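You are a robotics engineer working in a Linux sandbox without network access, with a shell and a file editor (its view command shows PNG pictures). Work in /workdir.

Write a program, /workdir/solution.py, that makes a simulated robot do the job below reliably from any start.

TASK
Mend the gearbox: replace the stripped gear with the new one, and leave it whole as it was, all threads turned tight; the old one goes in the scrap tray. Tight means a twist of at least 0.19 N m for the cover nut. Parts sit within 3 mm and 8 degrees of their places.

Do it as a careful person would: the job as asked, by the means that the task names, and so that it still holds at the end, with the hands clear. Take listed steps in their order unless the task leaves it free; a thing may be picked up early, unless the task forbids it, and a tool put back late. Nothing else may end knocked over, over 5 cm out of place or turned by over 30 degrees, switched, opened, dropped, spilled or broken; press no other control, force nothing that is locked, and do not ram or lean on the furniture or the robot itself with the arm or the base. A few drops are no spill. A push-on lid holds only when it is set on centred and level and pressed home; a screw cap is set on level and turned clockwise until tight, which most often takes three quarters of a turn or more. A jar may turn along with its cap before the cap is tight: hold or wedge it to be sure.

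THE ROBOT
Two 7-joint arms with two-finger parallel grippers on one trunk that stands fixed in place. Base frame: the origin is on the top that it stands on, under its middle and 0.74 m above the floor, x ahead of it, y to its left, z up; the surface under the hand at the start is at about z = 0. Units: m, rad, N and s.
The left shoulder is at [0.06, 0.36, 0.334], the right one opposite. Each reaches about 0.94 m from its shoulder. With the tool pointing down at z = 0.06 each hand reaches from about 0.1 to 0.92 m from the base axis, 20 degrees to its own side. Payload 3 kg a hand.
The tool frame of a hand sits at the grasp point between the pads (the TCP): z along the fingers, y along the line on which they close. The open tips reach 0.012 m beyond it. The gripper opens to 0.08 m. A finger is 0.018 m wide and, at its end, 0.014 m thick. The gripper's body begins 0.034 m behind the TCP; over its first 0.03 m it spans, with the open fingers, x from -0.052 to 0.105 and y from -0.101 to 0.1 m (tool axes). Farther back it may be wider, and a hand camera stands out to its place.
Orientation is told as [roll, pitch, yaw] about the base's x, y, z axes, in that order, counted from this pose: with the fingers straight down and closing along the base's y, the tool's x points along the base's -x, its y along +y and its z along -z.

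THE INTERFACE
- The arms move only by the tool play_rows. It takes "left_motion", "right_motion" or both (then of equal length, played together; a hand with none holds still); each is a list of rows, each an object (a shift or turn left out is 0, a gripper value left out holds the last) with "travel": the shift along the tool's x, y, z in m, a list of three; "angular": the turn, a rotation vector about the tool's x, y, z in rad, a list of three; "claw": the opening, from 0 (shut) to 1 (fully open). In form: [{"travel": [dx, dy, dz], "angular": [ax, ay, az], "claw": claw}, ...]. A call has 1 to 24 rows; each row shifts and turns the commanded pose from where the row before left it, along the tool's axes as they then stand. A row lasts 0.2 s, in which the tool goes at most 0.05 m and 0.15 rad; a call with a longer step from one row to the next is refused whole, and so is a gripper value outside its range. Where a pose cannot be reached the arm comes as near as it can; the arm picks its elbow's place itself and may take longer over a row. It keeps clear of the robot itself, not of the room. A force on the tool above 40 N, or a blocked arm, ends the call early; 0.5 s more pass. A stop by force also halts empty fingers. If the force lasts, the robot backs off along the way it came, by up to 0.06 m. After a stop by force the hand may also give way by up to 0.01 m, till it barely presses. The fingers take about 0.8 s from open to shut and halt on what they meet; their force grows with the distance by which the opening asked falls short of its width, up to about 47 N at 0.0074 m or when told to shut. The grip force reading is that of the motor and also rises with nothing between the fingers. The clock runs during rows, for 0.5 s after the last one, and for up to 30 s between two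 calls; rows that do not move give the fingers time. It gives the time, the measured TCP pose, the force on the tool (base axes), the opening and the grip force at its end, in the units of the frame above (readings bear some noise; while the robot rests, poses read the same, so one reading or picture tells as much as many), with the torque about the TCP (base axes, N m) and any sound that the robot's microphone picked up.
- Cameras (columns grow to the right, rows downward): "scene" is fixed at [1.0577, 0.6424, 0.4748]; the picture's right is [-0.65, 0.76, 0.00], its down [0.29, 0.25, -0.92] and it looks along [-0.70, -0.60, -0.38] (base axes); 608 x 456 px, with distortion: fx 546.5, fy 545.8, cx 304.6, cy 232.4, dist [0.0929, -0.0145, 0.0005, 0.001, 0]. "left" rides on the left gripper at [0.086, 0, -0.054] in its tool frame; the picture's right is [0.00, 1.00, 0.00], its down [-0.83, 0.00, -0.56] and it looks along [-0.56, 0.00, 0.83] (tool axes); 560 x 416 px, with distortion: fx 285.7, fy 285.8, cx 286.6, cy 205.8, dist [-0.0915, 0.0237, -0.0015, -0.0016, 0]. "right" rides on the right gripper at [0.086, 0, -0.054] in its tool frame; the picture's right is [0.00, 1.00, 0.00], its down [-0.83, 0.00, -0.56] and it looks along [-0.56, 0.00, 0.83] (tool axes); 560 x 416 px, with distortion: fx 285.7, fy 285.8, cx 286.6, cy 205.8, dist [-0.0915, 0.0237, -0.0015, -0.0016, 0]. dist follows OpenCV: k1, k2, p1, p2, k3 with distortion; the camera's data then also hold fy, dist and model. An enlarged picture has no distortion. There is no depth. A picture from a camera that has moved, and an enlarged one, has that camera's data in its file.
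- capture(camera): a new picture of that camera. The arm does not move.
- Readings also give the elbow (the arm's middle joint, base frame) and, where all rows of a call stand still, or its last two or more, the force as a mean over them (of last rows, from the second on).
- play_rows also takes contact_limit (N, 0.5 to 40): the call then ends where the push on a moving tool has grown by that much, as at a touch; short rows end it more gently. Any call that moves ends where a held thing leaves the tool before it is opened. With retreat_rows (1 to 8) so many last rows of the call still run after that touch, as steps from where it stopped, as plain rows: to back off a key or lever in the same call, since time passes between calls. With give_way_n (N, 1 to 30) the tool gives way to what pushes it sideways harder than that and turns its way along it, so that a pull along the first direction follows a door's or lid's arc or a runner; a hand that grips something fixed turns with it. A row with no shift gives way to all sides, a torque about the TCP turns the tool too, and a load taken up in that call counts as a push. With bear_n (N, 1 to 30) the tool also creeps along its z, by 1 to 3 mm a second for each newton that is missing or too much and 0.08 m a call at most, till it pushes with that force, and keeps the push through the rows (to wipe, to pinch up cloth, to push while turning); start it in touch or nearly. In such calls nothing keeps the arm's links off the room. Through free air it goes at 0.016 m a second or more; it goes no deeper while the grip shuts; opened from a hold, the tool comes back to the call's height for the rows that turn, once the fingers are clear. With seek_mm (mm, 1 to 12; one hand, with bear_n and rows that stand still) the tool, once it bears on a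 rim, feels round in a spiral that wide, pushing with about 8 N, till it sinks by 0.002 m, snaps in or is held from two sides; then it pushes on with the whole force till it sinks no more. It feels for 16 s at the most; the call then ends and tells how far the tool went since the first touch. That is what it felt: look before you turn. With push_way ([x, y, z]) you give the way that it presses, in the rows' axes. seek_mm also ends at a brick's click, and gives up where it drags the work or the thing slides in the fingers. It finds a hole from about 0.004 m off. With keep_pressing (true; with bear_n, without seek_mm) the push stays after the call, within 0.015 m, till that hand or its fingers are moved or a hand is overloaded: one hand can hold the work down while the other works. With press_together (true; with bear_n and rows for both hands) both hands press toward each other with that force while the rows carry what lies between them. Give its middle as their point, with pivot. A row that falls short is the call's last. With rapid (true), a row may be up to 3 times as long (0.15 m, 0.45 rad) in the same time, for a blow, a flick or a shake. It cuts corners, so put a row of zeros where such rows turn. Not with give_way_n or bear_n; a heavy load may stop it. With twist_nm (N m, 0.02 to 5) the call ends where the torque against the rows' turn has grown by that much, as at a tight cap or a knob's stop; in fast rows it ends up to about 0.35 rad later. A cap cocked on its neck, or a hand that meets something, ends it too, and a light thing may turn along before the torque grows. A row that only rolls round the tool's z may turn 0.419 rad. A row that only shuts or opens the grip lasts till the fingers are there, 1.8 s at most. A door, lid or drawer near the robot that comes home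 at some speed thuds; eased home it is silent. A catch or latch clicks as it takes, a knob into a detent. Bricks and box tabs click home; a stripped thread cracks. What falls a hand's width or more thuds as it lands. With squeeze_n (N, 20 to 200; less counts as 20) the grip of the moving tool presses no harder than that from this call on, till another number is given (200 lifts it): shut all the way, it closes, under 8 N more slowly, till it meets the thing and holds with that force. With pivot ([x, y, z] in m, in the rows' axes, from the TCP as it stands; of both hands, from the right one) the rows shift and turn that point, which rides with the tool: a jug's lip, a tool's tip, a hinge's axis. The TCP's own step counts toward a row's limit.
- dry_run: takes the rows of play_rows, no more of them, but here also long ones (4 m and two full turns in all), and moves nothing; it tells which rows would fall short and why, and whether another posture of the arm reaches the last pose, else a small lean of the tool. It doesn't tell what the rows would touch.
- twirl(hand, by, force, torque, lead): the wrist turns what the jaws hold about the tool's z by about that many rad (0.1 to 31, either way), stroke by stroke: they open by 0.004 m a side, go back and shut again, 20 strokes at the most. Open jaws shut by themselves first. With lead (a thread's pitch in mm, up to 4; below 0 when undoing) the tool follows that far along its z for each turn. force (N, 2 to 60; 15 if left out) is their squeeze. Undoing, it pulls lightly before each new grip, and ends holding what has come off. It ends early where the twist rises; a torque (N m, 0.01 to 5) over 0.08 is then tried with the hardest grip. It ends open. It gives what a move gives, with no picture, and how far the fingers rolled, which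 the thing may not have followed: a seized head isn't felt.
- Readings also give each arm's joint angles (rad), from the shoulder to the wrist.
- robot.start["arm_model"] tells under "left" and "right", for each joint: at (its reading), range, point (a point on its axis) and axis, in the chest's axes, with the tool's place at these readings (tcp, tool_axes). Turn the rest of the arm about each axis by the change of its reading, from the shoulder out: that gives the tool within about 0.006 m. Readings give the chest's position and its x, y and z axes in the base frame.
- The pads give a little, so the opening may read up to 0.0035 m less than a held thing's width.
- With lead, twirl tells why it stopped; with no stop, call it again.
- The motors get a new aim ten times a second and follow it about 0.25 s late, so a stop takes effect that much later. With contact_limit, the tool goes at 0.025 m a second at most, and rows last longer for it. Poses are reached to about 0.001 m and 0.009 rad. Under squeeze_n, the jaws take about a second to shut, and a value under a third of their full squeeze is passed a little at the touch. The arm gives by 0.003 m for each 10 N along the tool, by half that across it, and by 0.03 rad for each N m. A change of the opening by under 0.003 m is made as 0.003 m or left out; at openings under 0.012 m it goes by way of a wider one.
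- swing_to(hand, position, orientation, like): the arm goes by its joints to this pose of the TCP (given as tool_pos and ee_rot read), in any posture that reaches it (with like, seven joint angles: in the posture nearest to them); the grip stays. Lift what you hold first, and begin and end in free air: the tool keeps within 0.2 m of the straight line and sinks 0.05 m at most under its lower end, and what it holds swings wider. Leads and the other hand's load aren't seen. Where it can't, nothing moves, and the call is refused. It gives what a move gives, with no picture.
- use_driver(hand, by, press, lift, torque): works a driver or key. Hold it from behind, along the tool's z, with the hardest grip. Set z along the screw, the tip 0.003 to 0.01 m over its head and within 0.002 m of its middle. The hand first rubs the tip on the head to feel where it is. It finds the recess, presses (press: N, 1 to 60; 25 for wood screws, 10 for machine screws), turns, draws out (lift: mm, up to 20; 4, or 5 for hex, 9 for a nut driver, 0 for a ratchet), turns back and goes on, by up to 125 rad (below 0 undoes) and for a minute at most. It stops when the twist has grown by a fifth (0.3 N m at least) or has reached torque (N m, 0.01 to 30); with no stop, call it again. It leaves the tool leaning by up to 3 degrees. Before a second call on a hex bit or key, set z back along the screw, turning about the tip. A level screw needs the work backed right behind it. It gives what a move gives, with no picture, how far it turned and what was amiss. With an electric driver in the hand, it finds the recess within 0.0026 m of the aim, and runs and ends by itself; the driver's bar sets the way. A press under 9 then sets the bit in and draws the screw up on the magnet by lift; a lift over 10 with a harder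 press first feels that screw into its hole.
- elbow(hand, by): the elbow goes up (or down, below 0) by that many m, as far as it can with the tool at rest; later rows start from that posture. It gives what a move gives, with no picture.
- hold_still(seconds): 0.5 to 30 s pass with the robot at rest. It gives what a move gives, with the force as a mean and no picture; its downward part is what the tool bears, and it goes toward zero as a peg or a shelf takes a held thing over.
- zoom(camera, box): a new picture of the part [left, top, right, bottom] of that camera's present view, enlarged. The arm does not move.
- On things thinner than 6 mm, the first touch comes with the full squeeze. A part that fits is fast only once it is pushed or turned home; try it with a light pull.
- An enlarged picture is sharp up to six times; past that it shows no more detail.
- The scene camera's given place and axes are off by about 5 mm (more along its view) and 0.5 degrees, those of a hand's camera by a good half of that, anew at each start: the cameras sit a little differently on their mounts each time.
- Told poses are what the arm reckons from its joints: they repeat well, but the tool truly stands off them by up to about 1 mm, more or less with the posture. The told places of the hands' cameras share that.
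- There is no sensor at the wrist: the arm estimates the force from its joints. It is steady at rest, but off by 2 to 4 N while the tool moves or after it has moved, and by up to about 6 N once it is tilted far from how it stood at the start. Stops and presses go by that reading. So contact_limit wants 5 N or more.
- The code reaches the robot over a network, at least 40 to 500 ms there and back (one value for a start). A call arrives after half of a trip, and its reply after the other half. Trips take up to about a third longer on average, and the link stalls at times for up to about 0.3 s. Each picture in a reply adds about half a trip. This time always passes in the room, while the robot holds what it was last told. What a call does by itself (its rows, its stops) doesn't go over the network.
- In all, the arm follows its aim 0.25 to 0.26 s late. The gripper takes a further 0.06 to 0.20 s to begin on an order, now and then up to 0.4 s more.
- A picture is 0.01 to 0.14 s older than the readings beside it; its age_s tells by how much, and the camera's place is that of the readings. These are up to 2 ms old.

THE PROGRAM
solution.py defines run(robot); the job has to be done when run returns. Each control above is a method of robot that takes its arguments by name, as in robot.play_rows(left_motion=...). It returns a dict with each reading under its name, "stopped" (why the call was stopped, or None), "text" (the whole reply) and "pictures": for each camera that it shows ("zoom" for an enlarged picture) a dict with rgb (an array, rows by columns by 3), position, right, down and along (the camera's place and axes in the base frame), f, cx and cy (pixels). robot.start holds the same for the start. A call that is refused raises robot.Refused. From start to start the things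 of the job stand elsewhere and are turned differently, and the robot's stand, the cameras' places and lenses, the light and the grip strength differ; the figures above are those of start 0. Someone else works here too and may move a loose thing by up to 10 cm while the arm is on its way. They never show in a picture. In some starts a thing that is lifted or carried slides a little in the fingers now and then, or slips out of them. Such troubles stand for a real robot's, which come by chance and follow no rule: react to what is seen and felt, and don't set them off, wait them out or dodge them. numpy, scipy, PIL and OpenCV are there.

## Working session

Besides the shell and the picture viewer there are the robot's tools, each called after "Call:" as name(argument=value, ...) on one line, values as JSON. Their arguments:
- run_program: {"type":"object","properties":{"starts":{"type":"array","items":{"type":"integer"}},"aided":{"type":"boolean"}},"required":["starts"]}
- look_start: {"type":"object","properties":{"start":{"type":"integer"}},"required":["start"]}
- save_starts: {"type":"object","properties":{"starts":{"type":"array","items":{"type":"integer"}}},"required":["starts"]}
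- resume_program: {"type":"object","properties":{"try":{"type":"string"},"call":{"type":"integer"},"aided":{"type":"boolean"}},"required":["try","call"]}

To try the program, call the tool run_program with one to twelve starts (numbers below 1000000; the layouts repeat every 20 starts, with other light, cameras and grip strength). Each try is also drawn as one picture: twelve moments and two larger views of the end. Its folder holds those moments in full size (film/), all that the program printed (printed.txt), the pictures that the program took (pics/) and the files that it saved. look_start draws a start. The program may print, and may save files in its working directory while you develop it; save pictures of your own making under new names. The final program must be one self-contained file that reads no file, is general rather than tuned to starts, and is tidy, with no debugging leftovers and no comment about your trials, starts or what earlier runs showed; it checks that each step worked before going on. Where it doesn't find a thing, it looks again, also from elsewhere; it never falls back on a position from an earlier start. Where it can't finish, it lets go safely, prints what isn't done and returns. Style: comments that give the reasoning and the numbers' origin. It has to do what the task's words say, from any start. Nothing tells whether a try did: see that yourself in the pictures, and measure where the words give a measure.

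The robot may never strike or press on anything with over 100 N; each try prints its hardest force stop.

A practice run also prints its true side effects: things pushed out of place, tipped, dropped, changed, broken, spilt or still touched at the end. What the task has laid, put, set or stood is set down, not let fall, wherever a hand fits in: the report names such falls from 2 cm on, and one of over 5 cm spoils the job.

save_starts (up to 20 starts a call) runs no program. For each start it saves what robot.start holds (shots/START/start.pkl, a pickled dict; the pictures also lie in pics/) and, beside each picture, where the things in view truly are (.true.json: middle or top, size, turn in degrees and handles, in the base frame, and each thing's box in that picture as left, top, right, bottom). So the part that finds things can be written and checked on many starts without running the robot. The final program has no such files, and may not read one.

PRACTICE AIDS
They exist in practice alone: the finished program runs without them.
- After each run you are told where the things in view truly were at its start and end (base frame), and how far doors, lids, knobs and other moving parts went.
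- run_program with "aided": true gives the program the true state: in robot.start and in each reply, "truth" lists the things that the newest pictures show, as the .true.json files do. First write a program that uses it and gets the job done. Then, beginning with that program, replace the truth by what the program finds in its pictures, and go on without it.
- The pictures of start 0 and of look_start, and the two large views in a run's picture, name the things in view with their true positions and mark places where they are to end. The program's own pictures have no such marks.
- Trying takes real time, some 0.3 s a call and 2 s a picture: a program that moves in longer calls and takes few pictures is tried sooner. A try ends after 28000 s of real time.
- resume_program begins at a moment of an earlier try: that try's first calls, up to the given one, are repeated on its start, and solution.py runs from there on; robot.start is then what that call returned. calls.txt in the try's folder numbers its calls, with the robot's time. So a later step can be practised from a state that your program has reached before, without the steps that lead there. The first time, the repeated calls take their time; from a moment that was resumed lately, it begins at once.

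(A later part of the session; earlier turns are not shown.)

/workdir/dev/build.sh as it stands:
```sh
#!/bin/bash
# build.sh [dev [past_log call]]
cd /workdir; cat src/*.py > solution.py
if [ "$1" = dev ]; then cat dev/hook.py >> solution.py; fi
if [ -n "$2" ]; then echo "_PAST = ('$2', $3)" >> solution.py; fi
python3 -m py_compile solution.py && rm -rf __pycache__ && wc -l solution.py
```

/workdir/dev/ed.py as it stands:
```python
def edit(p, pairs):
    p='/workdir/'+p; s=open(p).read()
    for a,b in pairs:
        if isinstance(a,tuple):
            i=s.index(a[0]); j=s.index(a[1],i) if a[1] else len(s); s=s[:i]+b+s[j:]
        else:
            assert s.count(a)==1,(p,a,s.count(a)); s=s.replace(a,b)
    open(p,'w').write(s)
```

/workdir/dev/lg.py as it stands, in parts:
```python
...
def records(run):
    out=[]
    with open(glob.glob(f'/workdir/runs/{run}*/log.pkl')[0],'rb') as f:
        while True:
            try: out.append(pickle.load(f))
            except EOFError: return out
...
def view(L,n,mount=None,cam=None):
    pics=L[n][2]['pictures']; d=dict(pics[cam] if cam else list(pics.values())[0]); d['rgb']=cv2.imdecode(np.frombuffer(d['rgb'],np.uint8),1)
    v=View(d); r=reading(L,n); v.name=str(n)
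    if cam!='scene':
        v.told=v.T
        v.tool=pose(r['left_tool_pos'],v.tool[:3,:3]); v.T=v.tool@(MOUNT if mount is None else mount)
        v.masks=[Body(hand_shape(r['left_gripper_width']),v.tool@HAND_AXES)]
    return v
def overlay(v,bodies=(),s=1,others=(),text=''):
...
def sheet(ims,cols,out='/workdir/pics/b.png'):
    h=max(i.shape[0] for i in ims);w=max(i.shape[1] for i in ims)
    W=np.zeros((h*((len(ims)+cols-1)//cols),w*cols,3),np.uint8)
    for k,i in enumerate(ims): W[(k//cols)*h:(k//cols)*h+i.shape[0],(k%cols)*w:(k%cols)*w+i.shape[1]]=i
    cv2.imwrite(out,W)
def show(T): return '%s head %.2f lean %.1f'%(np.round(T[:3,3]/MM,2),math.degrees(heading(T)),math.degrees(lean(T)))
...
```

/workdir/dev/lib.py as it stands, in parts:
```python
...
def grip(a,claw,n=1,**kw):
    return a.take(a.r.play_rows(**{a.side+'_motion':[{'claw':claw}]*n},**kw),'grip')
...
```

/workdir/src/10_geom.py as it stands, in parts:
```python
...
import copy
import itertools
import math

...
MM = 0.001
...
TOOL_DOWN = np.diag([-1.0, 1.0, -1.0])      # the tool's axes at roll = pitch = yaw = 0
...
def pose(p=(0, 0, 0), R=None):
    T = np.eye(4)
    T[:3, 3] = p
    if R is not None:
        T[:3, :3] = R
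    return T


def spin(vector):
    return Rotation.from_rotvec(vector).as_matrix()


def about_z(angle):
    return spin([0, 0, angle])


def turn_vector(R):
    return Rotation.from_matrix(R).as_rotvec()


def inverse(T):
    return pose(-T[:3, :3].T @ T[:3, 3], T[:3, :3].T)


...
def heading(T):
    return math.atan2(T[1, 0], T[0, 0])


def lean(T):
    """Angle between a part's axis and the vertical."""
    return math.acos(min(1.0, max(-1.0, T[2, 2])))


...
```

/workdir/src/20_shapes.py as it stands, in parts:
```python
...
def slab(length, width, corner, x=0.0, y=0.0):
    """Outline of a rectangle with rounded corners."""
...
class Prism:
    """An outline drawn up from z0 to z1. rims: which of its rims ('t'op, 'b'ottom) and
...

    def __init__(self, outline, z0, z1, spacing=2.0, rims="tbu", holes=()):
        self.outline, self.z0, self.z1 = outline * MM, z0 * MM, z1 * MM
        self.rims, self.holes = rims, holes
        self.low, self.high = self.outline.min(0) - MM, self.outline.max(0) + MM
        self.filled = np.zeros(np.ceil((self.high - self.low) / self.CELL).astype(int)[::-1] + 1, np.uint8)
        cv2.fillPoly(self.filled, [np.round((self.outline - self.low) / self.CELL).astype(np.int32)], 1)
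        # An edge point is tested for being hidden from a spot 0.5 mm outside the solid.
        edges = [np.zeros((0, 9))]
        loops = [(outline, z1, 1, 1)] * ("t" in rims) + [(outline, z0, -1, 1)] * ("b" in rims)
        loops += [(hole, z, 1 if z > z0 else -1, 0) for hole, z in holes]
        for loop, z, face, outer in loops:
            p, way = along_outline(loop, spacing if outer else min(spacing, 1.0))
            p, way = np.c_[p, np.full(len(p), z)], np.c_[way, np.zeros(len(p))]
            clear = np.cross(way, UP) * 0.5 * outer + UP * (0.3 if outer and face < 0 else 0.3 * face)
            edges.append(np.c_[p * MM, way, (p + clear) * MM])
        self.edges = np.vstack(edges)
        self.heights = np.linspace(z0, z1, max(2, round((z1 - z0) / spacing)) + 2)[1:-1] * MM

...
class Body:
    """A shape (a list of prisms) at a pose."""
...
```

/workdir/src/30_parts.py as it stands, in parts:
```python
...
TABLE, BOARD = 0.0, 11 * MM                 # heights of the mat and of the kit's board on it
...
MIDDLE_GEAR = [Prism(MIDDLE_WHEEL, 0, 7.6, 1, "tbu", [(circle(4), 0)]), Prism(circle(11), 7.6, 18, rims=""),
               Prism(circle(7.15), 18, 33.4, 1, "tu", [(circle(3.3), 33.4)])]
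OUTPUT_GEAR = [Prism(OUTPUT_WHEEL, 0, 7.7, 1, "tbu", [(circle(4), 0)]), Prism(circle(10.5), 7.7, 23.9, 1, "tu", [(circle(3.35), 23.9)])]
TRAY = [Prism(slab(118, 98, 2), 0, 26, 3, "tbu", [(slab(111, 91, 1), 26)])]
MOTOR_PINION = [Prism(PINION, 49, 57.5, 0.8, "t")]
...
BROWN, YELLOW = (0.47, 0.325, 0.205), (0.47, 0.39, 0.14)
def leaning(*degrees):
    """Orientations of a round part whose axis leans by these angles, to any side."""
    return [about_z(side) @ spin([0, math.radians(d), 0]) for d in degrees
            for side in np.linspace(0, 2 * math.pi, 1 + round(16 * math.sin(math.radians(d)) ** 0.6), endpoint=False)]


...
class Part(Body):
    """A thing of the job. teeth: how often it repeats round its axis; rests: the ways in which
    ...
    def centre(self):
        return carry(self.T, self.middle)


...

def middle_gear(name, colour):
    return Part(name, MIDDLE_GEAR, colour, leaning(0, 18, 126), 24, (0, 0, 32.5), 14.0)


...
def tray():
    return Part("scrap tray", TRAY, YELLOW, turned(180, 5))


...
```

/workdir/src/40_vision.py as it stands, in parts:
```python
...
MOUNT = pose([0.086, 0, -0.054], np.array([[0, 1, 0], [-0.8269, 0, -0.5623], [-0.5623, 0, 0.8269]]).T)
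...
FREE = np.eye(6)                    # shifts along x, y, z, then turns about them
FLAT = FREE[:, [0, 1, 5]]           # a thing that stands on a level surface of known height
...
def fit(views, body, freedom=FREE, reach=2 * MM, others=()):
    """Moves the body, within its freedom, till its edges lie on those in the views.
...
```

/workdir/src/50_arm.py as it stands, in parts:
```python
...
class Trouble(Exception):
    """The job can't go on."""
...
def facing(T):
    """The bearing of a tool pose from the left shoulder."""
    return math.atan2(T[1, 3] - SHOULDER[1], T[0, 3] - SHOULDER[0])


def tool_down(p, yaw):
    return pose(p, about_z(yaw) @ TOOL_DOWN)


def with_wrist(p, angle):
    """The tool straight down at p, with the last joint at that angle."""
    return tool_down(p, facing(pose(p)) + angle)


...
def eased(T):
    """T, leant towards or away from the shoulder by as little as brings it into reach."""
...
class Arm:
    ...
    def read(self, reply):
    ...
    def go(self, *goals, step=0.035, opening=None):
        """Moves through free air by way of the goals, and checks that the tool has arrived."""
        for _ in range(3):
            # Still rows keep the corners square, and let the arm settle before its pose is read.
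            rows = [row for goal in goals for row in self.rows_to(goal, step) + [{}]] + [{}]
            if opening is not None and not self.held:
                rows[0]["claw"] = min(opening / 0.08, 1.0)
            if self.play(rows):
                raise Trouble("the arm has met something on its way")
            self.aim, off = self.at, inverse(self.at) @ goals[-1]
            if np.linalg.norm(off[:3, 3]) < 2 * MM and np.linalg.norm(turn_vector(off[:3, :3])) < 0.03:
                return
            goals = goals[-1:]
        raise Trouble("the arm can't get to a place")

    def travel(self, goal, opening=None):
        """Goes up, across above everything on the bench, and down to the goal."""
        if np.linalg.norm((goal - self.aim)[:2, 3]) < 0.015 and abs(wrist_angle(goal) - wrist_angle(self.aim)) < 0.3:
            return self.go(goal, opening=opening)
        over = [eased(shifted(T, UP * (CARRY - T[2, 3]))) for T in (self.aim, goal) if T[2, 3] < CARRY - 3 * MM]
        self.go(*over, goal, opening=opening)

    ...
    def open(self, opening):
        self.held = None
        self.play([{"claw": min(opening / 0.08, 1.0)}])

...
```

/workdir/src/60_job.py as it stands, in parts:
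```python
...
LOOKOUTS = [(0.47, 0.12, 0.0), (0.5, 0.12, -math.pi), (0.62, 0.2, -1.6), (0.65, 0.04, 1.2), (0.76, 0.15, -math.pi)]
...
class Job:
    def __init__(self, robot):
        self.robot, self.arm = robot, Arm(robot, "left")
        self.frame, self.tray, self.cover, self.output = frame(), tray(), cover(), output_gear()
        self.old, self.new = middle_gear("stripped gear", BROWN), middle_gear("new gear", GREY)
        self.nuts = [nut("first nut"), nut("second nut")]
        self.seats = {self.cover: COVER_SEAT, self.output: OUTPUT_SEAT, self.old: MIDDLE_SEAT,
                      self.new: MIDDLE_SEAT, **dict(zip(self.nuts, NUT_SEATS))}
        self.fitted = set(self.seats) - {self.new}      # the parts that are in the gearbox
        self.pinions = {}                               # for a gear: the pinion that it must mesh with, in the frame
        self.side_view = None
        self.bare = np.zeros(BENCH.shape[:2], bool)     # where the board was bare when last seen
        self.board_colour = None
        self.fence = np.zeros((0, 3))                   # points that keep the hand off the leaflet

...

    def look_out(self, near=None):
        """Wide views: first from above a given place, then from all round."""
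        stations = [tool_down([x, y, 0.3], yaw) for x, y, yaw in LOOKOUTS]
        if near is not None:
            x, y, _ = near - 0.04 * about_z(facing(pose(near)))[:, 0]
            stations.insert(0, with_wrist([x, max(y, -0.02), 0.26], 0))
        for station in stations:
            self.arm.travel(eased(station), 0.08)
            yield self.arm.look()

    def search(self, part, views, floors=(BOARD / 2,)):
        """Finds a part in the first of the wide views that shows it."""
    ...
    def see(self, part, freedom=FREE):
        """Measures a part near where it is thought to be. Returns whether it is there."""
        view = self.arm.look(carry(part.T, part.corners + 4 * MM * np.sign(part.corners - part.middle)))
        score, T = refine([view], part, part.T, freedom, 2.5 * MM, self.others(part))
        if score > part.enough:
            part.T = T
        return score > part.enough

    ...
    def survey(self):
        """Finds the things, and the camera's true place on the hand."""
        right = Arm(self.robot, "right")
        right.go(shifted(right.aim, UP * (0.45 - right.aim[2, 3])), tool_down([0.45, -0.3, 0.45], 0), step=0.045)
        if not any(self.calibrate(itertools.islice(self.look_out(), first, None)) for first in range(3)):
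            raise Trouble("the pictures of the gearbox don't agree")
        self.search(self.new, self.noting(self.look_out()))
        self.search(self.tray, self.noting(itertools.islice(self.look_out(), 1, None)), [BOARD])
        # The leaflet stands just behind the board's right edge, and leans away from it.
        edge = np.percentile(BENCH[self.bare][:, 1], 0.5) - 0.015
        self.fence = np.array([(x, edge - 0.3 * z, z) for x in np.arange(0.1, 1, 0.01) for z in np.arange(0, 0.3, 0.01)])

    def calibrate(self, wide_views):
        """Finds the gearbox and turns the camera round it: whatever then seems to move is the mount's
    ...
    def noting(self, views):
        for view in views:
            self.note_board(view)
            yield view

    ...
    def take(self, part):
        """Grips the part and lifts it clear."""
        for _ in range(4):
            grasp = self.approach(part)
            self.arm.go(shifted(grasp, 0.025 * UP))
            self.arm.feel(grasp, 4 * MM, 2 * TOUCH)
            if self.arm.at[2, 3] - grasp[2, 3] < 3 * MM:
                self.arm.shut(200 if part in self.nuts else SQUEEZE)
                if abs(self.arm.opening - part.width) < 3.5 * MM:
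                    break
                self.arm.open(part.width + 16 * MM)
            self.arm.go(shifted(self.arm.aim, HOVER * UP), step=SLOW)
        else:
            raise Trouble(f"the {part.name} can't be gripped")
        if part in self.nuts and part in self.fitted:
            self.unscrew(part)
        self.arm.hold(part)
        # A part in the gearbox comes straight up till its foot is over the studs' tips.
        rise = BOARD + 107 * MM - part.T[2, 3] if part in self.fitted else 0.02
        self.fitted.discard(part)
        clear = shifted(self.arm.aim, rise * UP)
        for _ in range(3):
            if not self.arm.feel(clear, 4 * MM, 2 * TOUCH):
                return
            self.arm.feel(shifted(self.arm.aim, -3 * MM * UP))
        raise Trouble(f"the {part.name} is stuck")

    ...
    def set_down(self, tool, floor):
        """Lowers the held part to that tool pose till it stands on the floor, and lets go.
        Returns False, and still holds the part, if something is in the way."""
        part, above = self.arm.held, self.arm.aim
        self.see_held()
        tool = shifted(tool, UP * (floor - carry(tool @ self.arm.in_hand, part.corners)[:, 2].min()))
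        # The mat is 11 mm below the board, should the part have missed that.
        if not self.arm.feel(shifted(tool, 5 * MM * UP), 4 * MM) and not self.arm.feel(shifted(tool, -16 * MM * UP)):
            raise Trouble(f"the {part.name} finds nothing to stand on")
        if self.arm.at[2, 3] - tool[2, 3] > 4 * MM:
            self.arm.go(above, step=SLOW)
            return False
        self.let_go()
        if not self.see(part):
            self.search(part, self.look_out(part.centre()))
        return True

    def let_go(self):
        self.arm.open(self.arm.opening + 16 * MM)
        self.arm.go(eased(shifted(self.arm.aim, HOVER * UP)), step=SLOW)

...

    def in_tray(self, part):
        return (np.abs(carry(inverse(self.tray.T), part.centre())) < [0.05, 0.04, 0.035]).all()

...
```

View /workdir/pics/b.png

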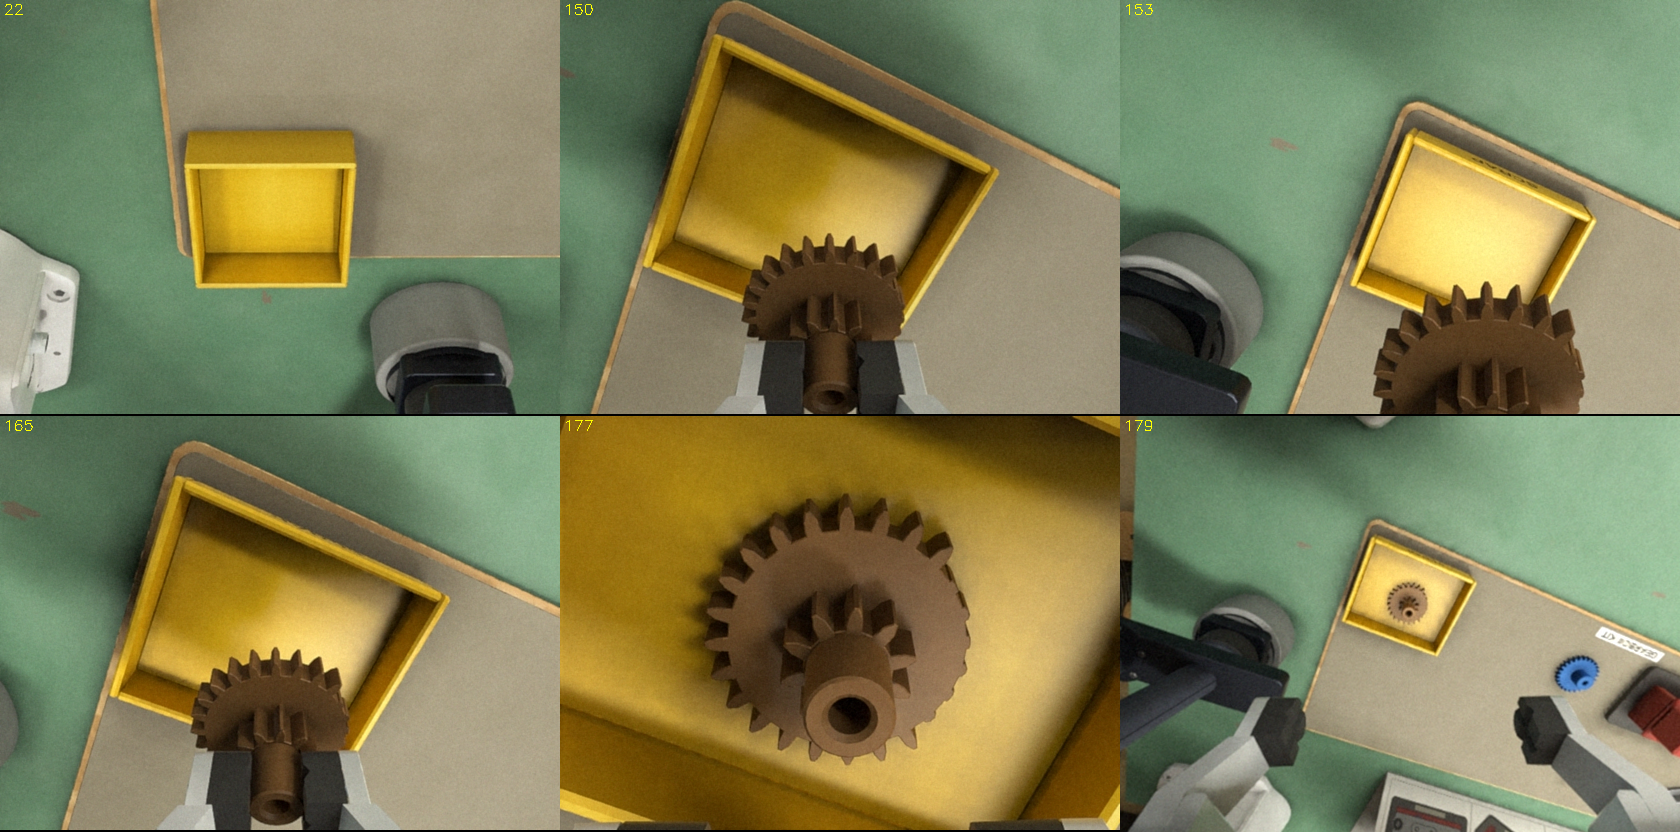

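```bash
cd /workdir; cat > dev/t8.py <<'E'
exec(open('/workdir/dev/lg.py').read().split("if __name__")[0])
from scipy.optimize import minimize
L=records('011_start0'); M=MOUNT@pose(np.array([-1.2,2.2,-4.5])*MM,spin([0.002,0.002,0.004]))
vs=[view(L,n,M) for n in (22,150,153,165,179)]
g=middle_gear('o',BROWN)
def shape(x): return [Prism(slab(x[0], x[1], 1), 0, x[2], 3, "tbu", [(slab(x[0]-2*x[3], x[1]-2*x[3], 0.3), x[2])])]
def oth(v): 
    if v.name in('22','179'): return []
    return [Body(g.shape,v.tool@pose([0,0,0.0328],TOOL_DOWN))]
best=[]
for l in (116,118,120,122):
  for w in (96,98,100,102):
    for h in (26,28,30,32,34):
        s=[]
        for v in vs:
            b=Body(shape((l,w,h,3.5)),pose([0.16,0.126,BOARD])); s.append(fit([v],b,FLAT,3*MM,oth(v)))
        best.append((np.mean(s),l,w,h,np.round(s,2)))
for b in sorted(best,key=lambda b:-b[0])[:6]: print(b)
_,l,w,h,_=max(best,key=lambda b:b[0]); best=[]
for dl in (-1,0,1):
  for dw in (-1,0,1):
    for dh in (-1,0,1):
      for t in (2.5,3,3.5,4):
        s=[]
        for v in vs:
            b=Body(shape((l+dl,w+dw,h+dh,t)),pose([0.16,0.126,BOARD])); s.append(fit([v],b,FLAT,3*MM,oth(v)))
        best.append((np.mean(s),l+dl,w+dw,h+dh,t,np.round(s,2)))
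for b in sorted(best,key=lambda b:-b[0])[:6]: print(b)
x=max(best,key=lambda b:b[0])[1:5]; ims=[]
for v in vs:
    b=Body(shape(x),pose([0.16,0.126,BOARD])); fit([v],b,FLAT,3*MM,oth(v)); print(show(b.T), end=' | '); ims.append(overlay(v,[b],1,oth(v))); print(round(fit([v],b,FREE,2*MM,oth(v)),2),show(b.T))
sheet(ims,3)
E
python3 dev/t8.py
```

```text
(np.float64(0.7488546981110098), 120, 100, 26, array([0.7 , 0.71, 0.73, 0.71, 0.89]))
(np.float64(0.7073620807312974), 118, 100, 28, array([0.67, 0.71, 0.7 , 0.63, 0.82]))
(np.float64(0.6921930504008789), 118, 98, 28, array([0.59, 0.69, 0.64, 0.7 , 0.84]))
(np.float64(0.6688079377650444), 118, 98, 30, array([0.51, 0.62, 0.68, 0.63, 0.89]))
(np.float64(0.6622897802952014), 122, 98, 30, array([0.71, 0.58, 0.62, 0.58, 0.83]))
(np.float64(0.6581928941992714), 120, 98, 28, array([0.49, 0.7 , 0.59, 0.69, 0.83]))
(np.float64(0.7958077880429069), 120, 100, 27, 4, array([0.76, 0.81, 0.71, 0.78, 0.91]))
(np.float64(0.7922714709551382), 120, 100, 26, 4, array([0.83, 0.75, 0.71, 0.76, 0.9 ]))
(np.float64(0.7704504791853721), 119, 100, 27, 3.5, array([0.73, 0.77, 0.78, 0.7 , 0.87]))
(np.float64(0.7697682697404514), 119, 100, 26, 3.5, array([0.8 , 0.69, 0.75, 0.71, 0.89]))
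(np.float64(0.7693726707195645), 121, 101, 25, 4, array([0.81, 0.82, 0.75, 0.57, 0.9 ]))
(np.float64(0.7590458072423664), 121, 100, 26, 4, array([0.72, 0.73, 0.69, 0.76, 0.89]))
[161.26 124.58  11.  ] head 0.26 lean 0.0 | 0.8 [161.01 124.55  10.54] head 0.22 lean 0.3
[159.65 125.09  11.  ] head 0.14 lean 0.0 | 0.83 [159.64 125.08  10.65] head 0.15 lean 0.1
[160.23 125.07  11.  ] head 0.18 lean 0.0 | 0.78 [160.53 124.8   10.78] head 0.32 lean 2.1
[159.76 125.14  11.  ] head 0.18 lean 0.0 | 0.8 [159.81 125.09  10.61] head 0.19 lean 0.0
[159.38 125.62  11.  ] head 0.14 lean 0.0 | 0.9 [159.43 125.59  11.07] head 0.17 lean 0.3
```

View /workdir/pics/b.png

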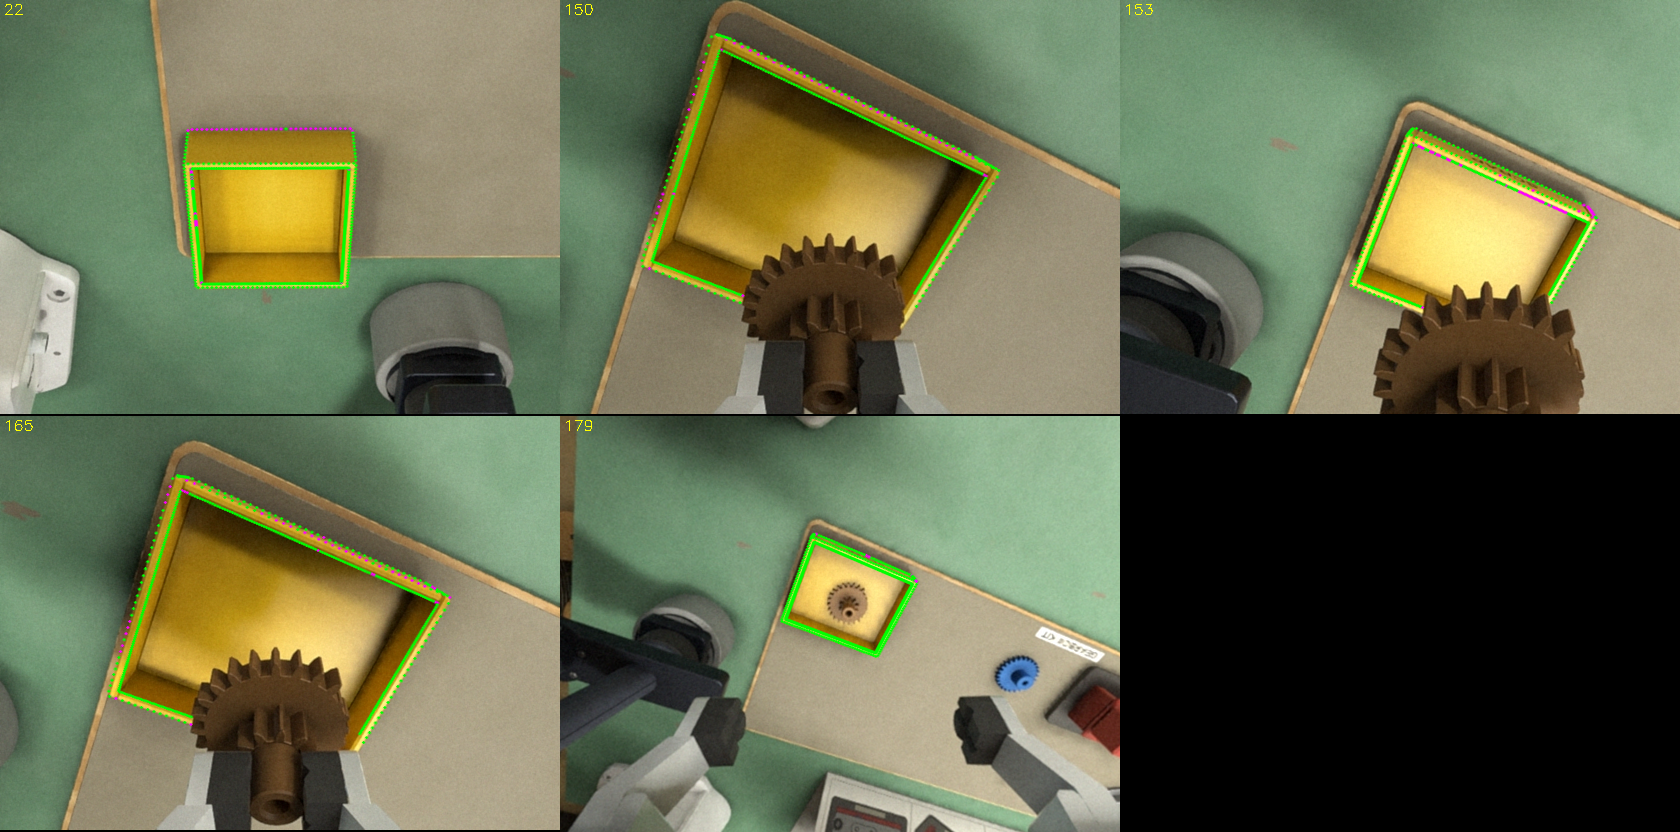

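```bash
cd /workdir; python3 - <<'E'
exec(open('dev/ed.py').read())
edit('src/20_shapes.py',[
("""holes: (outline, z) of openings in its faces.\"\"\"""","""holes: (outline, z) of openings in its faces,
    which one can see into if it is hollow.\"\"\""""),
('rims="tbu", holes=()):','rims="tbu", holes=(), hollow=False):'),
("""        cv2.fillPoly(self.filled, [np.round((self.outline - self.low) / self.CELL).astype(np.int32)], 1)
""","""        walls = [outline] + [hole for hole, _ in holes if hollow]
        cv2.fillPoly(self.filled, [np.round((wall * MM - self.low) / self.CELL).astype(np.int32) for wall in walls], 1)
""")])
edit('src/30_parts.py',[('TRAY = [Prism(slab(118, 98, 2), 0, 26, 3, "tbu", [(slab(111, 91, 1), 26)])]','TRAY = [Prism(slab(120, 100, 1), 0, 26.3, 3, "tbu", [(slab(112, 92, 0.3), 26.3)], hollow=True)]'),
("""def middle_gear(name, colour):
    return Part(name, MIDDLE_GEAR, colour, leaning(0, 18, 126), 24, (0, 0, 32.5), 14.0)""",
"""def middle_gear(name, colour, teeth_left=1.0):
    return Part(name, MIDDLE_GEAR, colour, leaning(0, 18, 126), 24, (0, 0, 32.5), 14.0, enough=0.5 * teeth_left)""")])
edit('src/50_arm.py',[("""            self.aim, off = self.at, inverse(self.at) @ goals[-1]
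            if np.linalg.norm(off[:3, 3]) < 2 * MM and np.linalg.norm(turn_vector(off[:3, :3])) < 0.03:
                return
            goals = goals[-1:]""","""            off = inverse(self.aim) @ self.at
            if np.linalg.norm(off[:3, 3]) < 2 * MM and np.linalg.norm(turn_vector(off[:3, :3])) < 0.03:
                # Each move ends some 0.3 mm off at random, so only half of what is seen counts as drift.
                self.aim = self.aim @ pose(off[:3, 3] / 2, spin(turn_vector(off[:3, :3]) / 2))
                return
            self.aim, goals = self.at, goals[-1:]""")])
edit('src/60_job.py',[('middle_gear("stripped gear", BROWN)','middle_gear("stripped gear", BROWN, 0.75)'),
("""        self.let_go()
        if not self.see(part):""","""        self.let_go()
        if lean(part.T) > 0.03:         # it has dropped back onto its foot
            part.T = pose([*part.T[:2, 3], floor], about_z(heading(part.T)))
        if not self.see(part):"""),
(("        for _ in range(4):\n            spot = self.tray","    def in_tray("),'''        for _ in range(4):
            spot = self.tray.T[:3, 3] + 0.01 * about_z(facing(self.tray.T))[:, 0]       # a little easier to reach
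            self.arm.travel(eased(with_wrist([*spot[:2], 0.12], 0)))
            was = self.tray.T
            if not self.see(self.tray):
                self.search(self.tray, self.look_out(self.tray.centre()), [BOARD])
            elif np.linalg.norm((self.tray.T - was)[:2, 3]) < 0.005:
                floor = BOARD + 4 * MM
                tool = eased(with_wrist([*spot[:2], floor + part.grip[2]], 0))
                return self.set_down(tool, floor) and self.in_tray(part)
        raise Trouble("the scrap tray can't be measured")

'''),
("self.search(self.tray, self.noting(itertools.islice(self.look_out(), 1, None)), [BOARD])","self.search(self.tray, self.noting(self.look_out(first=1)), [BOARD])"),
("self.calibrate(itertools.islice(self.look_out(), first, None))","self.calibrate(self.look_out(first=first))"),
("""    def look_out(self, near=None):
        \"\"\"Wide views: first from above a given place, then from all round.\"\"\"
        stations = [tool_down([x, y, 0.3], yaw) for x, y, yaw in LOOKOUTS]""",
"""    def look_out(self, near=None, first=0):
        \"\"\"Wide views: from above a given place, if there is one, then from all round.\"\"\"
        stations = [tool_down([x, y, 0.3], yaw) for x, y, yaw in LOOKOUTS[first:] + LOOKOUTS[:first]]"""),
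])
edit('src/10_geom.py',[("import itertools\n","")])
E
dev/build.sh dev
```

```text
1415 solution.py
```

Call:
run_program(starts=[0,2,5,13], aided=true)

```text
start 0: the program ran to its end; ended at 693 s after 330 calls; force stops 0; side effects: none; picture: runs/012_start0/film.png
truly, at the start (base frame, m): new gear middle [0.621, 0.221, 0.017], turned -67.0 degrees; output gear middle [0.563, 0.113, 0.083], turned -180.0 degrees; gearbox cover middle [0.59, 0.113, 0.106], turned -180.0 degrees; cover nut middle [0.664, 0.113, 0.114], turned -180.0 degrees; cover nut middle [0.516, 0.113, 0.114], turned -180.0 degrees; stripped gear middle [0.599, 0.111, 0.078], turned -180.0 degrees; scrap tray top [0.16, 0.125, 0.015], turned -180.0 degrees; gearbox leaflet middle [0.459, -0.274, 0.133], turned 179.0 degrees; gearbox frame middle [0.59, 0.113, 0.062], turned -180.0 degrees; gearbox kit board middle [0.45, 0.03, 0.011], turned -180.0 degrees; duster middle [0.939, 0.107, 0.017], its own corners [[0.971, 0.078, 0.001], [0.849, 0.043, 0.004], [0.849, 0.072, 0.001], [0.983, 0.212, 0.002]], 33% lying open
truly, at the end (base frame, m): new gear middle [0.6, 0.113, 0.078], turned -120.0 degrees; output gear middle [0.563, 0.113, 0.083], turned -175.0 degrees; gearbox cover middle [0.59, 0.113, 0.106], turned -180.0 degrees; cover nut middle [0.47, 0.003, 0.023], turned 30.0 degrees; cover nut middle [0.71, 0.003, 0.023], turned 121.0 degrees; stripped gear middle [0.164, 0.12, 0.032], turned 151.0 degrees; scrap tray top [0.16, 0.125, 0.015], turned -180.0 degrees; gearbox frame middle [0.59, 0.113, 0.062], turned -180.0 degrees; duster middle [0.939, 0.107, 0.017], its own corners [[0.971, 0.078, 0.001], [0.849, 0.043, 0.004], [0.849, 0.072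, 0.001], [0.983, 0.212, 0.002]], 33% lying open; gearbox leaflet middle [0.459, -0.274, 0.133], turned 179.0 degrees; gearbox kit board middle [0.45, 0.03, 0.011], turned -180.0 degrees
Done: find the things.
Done: take the first nut off.
Done: take the second nut off.
Done: take the cover off.
Done: take the output gear out.
Done: put the stripped gear in the tray.
Done: fit the new gear.
Done: fit the output gear.
Done: fit the cover.
Stopped, because the first nut won't go to its place. Not done: screw the first nut tight; screw the second nut tight.
calls 330 cpu 55

start 2: the program ran to its end; ended at 962 s after 444 calls; force stops 0; side effects: none; picture: runs/012_start2/film.png
truly, at the start (base frame, m): new gear middle [0.798, 0.091, 0.028], turned 84.0 degrees; output gear middle [0.563, 0.113, 0.083], turned -180.0 degrees; gearbox cover middle [0.59, 0.113, 0.106], turned 180.0 degrees; cover nut middle [0.664, 0.113, 0.114], turned -180.0 degrees; cover nut middle [0.516, 0.113, 0.114], turned -180.0 degrees; stripped gear middle [0.599, 0.111, 0.078], turned -180.0 degrees; scrap tray top [0.16, 0.125, 0.015], turned -180.0 degrees; gearbox leaflet middle [0.518, -0.264, 0.133], turned -175.0 degrees; gearbox frame middle [0.59, 0.113, 0.062], turned 180.0 degrees; gearbox kit board middle [0.45, 0.03, 0.011], turned -180.0 degrees
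truly, at the end (base frame, m): new gear middle [0.599, 0.113, 0.078], turned 30.0 degrees; output gear middle [0.563, 0.113, 0.083], turned 169.0 degrees; gearbox cover middle [0.59, 0.113, 0.106], turned -180.0 degrees; cover nut middle [0.468, 0.003, 0.023], turned 34.0 degrees; cover nut middle [0.515, 0.113, 0.114], turned 36.0 degrees; stripped gear middle [0.164, 0.117, 0.032], turned 154.0 degrees; scrap tray top [0.159, 0.125, 0.015], turned 180.0 degrees; gearbox frame middle [0.589, 0.113, 0.062], turned 180.0 degrees; gearbox kit board middle [0.449, 0.03, 0.011], turned 180.0 degrees; gearbox leaflet middle [0.518, -0.264, 0.133], turned -175.0 degrees; scrap tray middle [0.159, 0.125, 0.025], turned 180.0 degrees
Done: find the things.
Done: take the first nut off.
Done: take the second nut off.
Done: take the cover off.
Done: take the output gear out.
Done: put the stripped gear in the tray.
Done: fit the new gear.
Done: fit the output gear.
Done: fit the cover.
Stopped, because the first nut doesn't come tight. Not done: screw the first nut tight; screw the second nut tight.
calls 444 cpu 49

start 5: the program ran to its end; ended at 688 s after 362 calls; force stops 0; side effects: none; picture: runs/012_start5/film.png
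truly, at the start (base frame, m): new gear middle [0.715, 0.209, 0.023], turned -100.0 degrees; output gear middle [0.563, 0.113, 0.083], turned 180.0 degrees; gearbox cover middle [0.59, 0.113, 0.106], turned 180.0 degrees; cover nut middle [0.664, 0.113, 0.114], turned -180.0 degrees; cover nut middle [0.516, 0.113, 0.114], turned -180.0 degrees; stripped gear middle [0.599, 0.111, 0.078], turned 180.0 degrees; scrap tray top [0.16, 0.125, 0.015], turned 180.0 degrees; gearbox frame middle [0.59, 0.113, 0.062], turned 180.0 degrees; gearbox leaflet middle [0.466, -0.296, 0.133], turned -175.0 degrees; gearbox kit board middle [0.45, 0.03, 0.011], turned 180.0 degrees
truly, at the end (base frame, m): new gear middle [0.599, 0.113, 0.078], turned 150.0 degrees; output gear middle [0.563, 0.113, 0.083], turned 178.0 degrees; gearbox cover middle [0.59, 0.112, 0.106], turned -180.0 degrees; cover nut middle [0.531, -0.043, 0.023], turned -119.0 degrees; cover nut middle [0.471, 0.004, 0.023], turned 33.0 degrees; stripped gear middle [0.159, 0.12, 0.032], turned 120.0 degrees; scrap tray top [0.16, 0.125, 0.015], turned 180.0 degrees; gearbox kit board middle [0.45, 0.03, 0.011], turned 180.0 degrees; gearbox frame middle [0.59, 0.113, 0.062], turned -180.0 degrees; gearbox leaflet middle [0.466, -0.296, 0.133], turned -175.0 degrees; scrap tray middle [0.16, 0.125, 0.025], turned 180.0 degrees
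Done: find the things.
Done: take the first nut off.
Done: take the second nut off.
Done: take the cover off.
Done: take the output gear out.
Done: put the stripped gear in the tray.
Done: fit the new gear.
Done: fit the output gear.
Done: fit the cover.
Stopped, because the first nut won't go to its place. Not done: screw the first nut tight; screw the second nut tight.
calls 362 cpu 73

start 13: the program ran to its end; ended at 422 s after 159 calls; force stops 0; side effects: none; picture: runs/012_start13/film.png
truly, at the start (base frame, m): new gear middle [0.829, 0.098, 0.028], turned -30.0 degrees; output gear middle [0.613, 0.113, 0.083], turned -180.0 degrees; gearbox cover middle [0.64, 0.113, 0.106], turned 180.0 degrees; cover nut middle [0.714, 0.113, 0.114], turned -180.0 degrees; cover nut middle [0.566, 0.113, 0.114], turned -180.0 degrees; stripped gear middle [0.649, 0.111, 0.078], turned -180.0 degrees; scrap tray top [0.21, 0.125, 0.015], turned -180.0 degrees; gearbox leaflet middle [0.59, -0.251, 0.133], turned -179.0 degrees; gearbox kit board middle [0.5, 0.03, 0.011], turned -180.0 degrees; gearbox frame middle [0.64, 0.113, 0.062], turned 180.0 degrees
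truly, at the end (base frame, m): new gear middle [0.829, 0.098, 0.028], turned -30.0 degrees; output gear middle [0.614, 0.114, 0.083], turned -180.0 degrees; gearbox cover middle [0.641, 0.115, 0.106], turned -180.0 degrees; cover nut middle [0.59, -0.042, 0.023], turned -97.0 degrees; cover nut middle [0.517, 0.004, 0.023], turned 36.0 degrees; stripped gear middle [0.65, 0.112, 0.078], turned -180.0 degrees; scrap tray top [0.21, 0.125, 0.015], turned -180.0 degrees; gearbox frame middle [0.64, 0.114, 0.062], turned -180.0 degrees; gearbox kit board middle [0.5, 0.03, 0.011], turned -180.0 degrees; gearbox leaflet middle [0.59, -0.251, 0.133], turned -179.0 degrees
Done: find the things.
Done: take the first nut off.
Done: take the second nut off.
Stopped, because the cover can't be measured. Not done: take the cover off; take the output gear out; put the stripped gear in the tray; fit the new gear; fit the output gear; fit the cover; screw the first nut tight; screw the second nut tight.
calls 159 cpu 106
```

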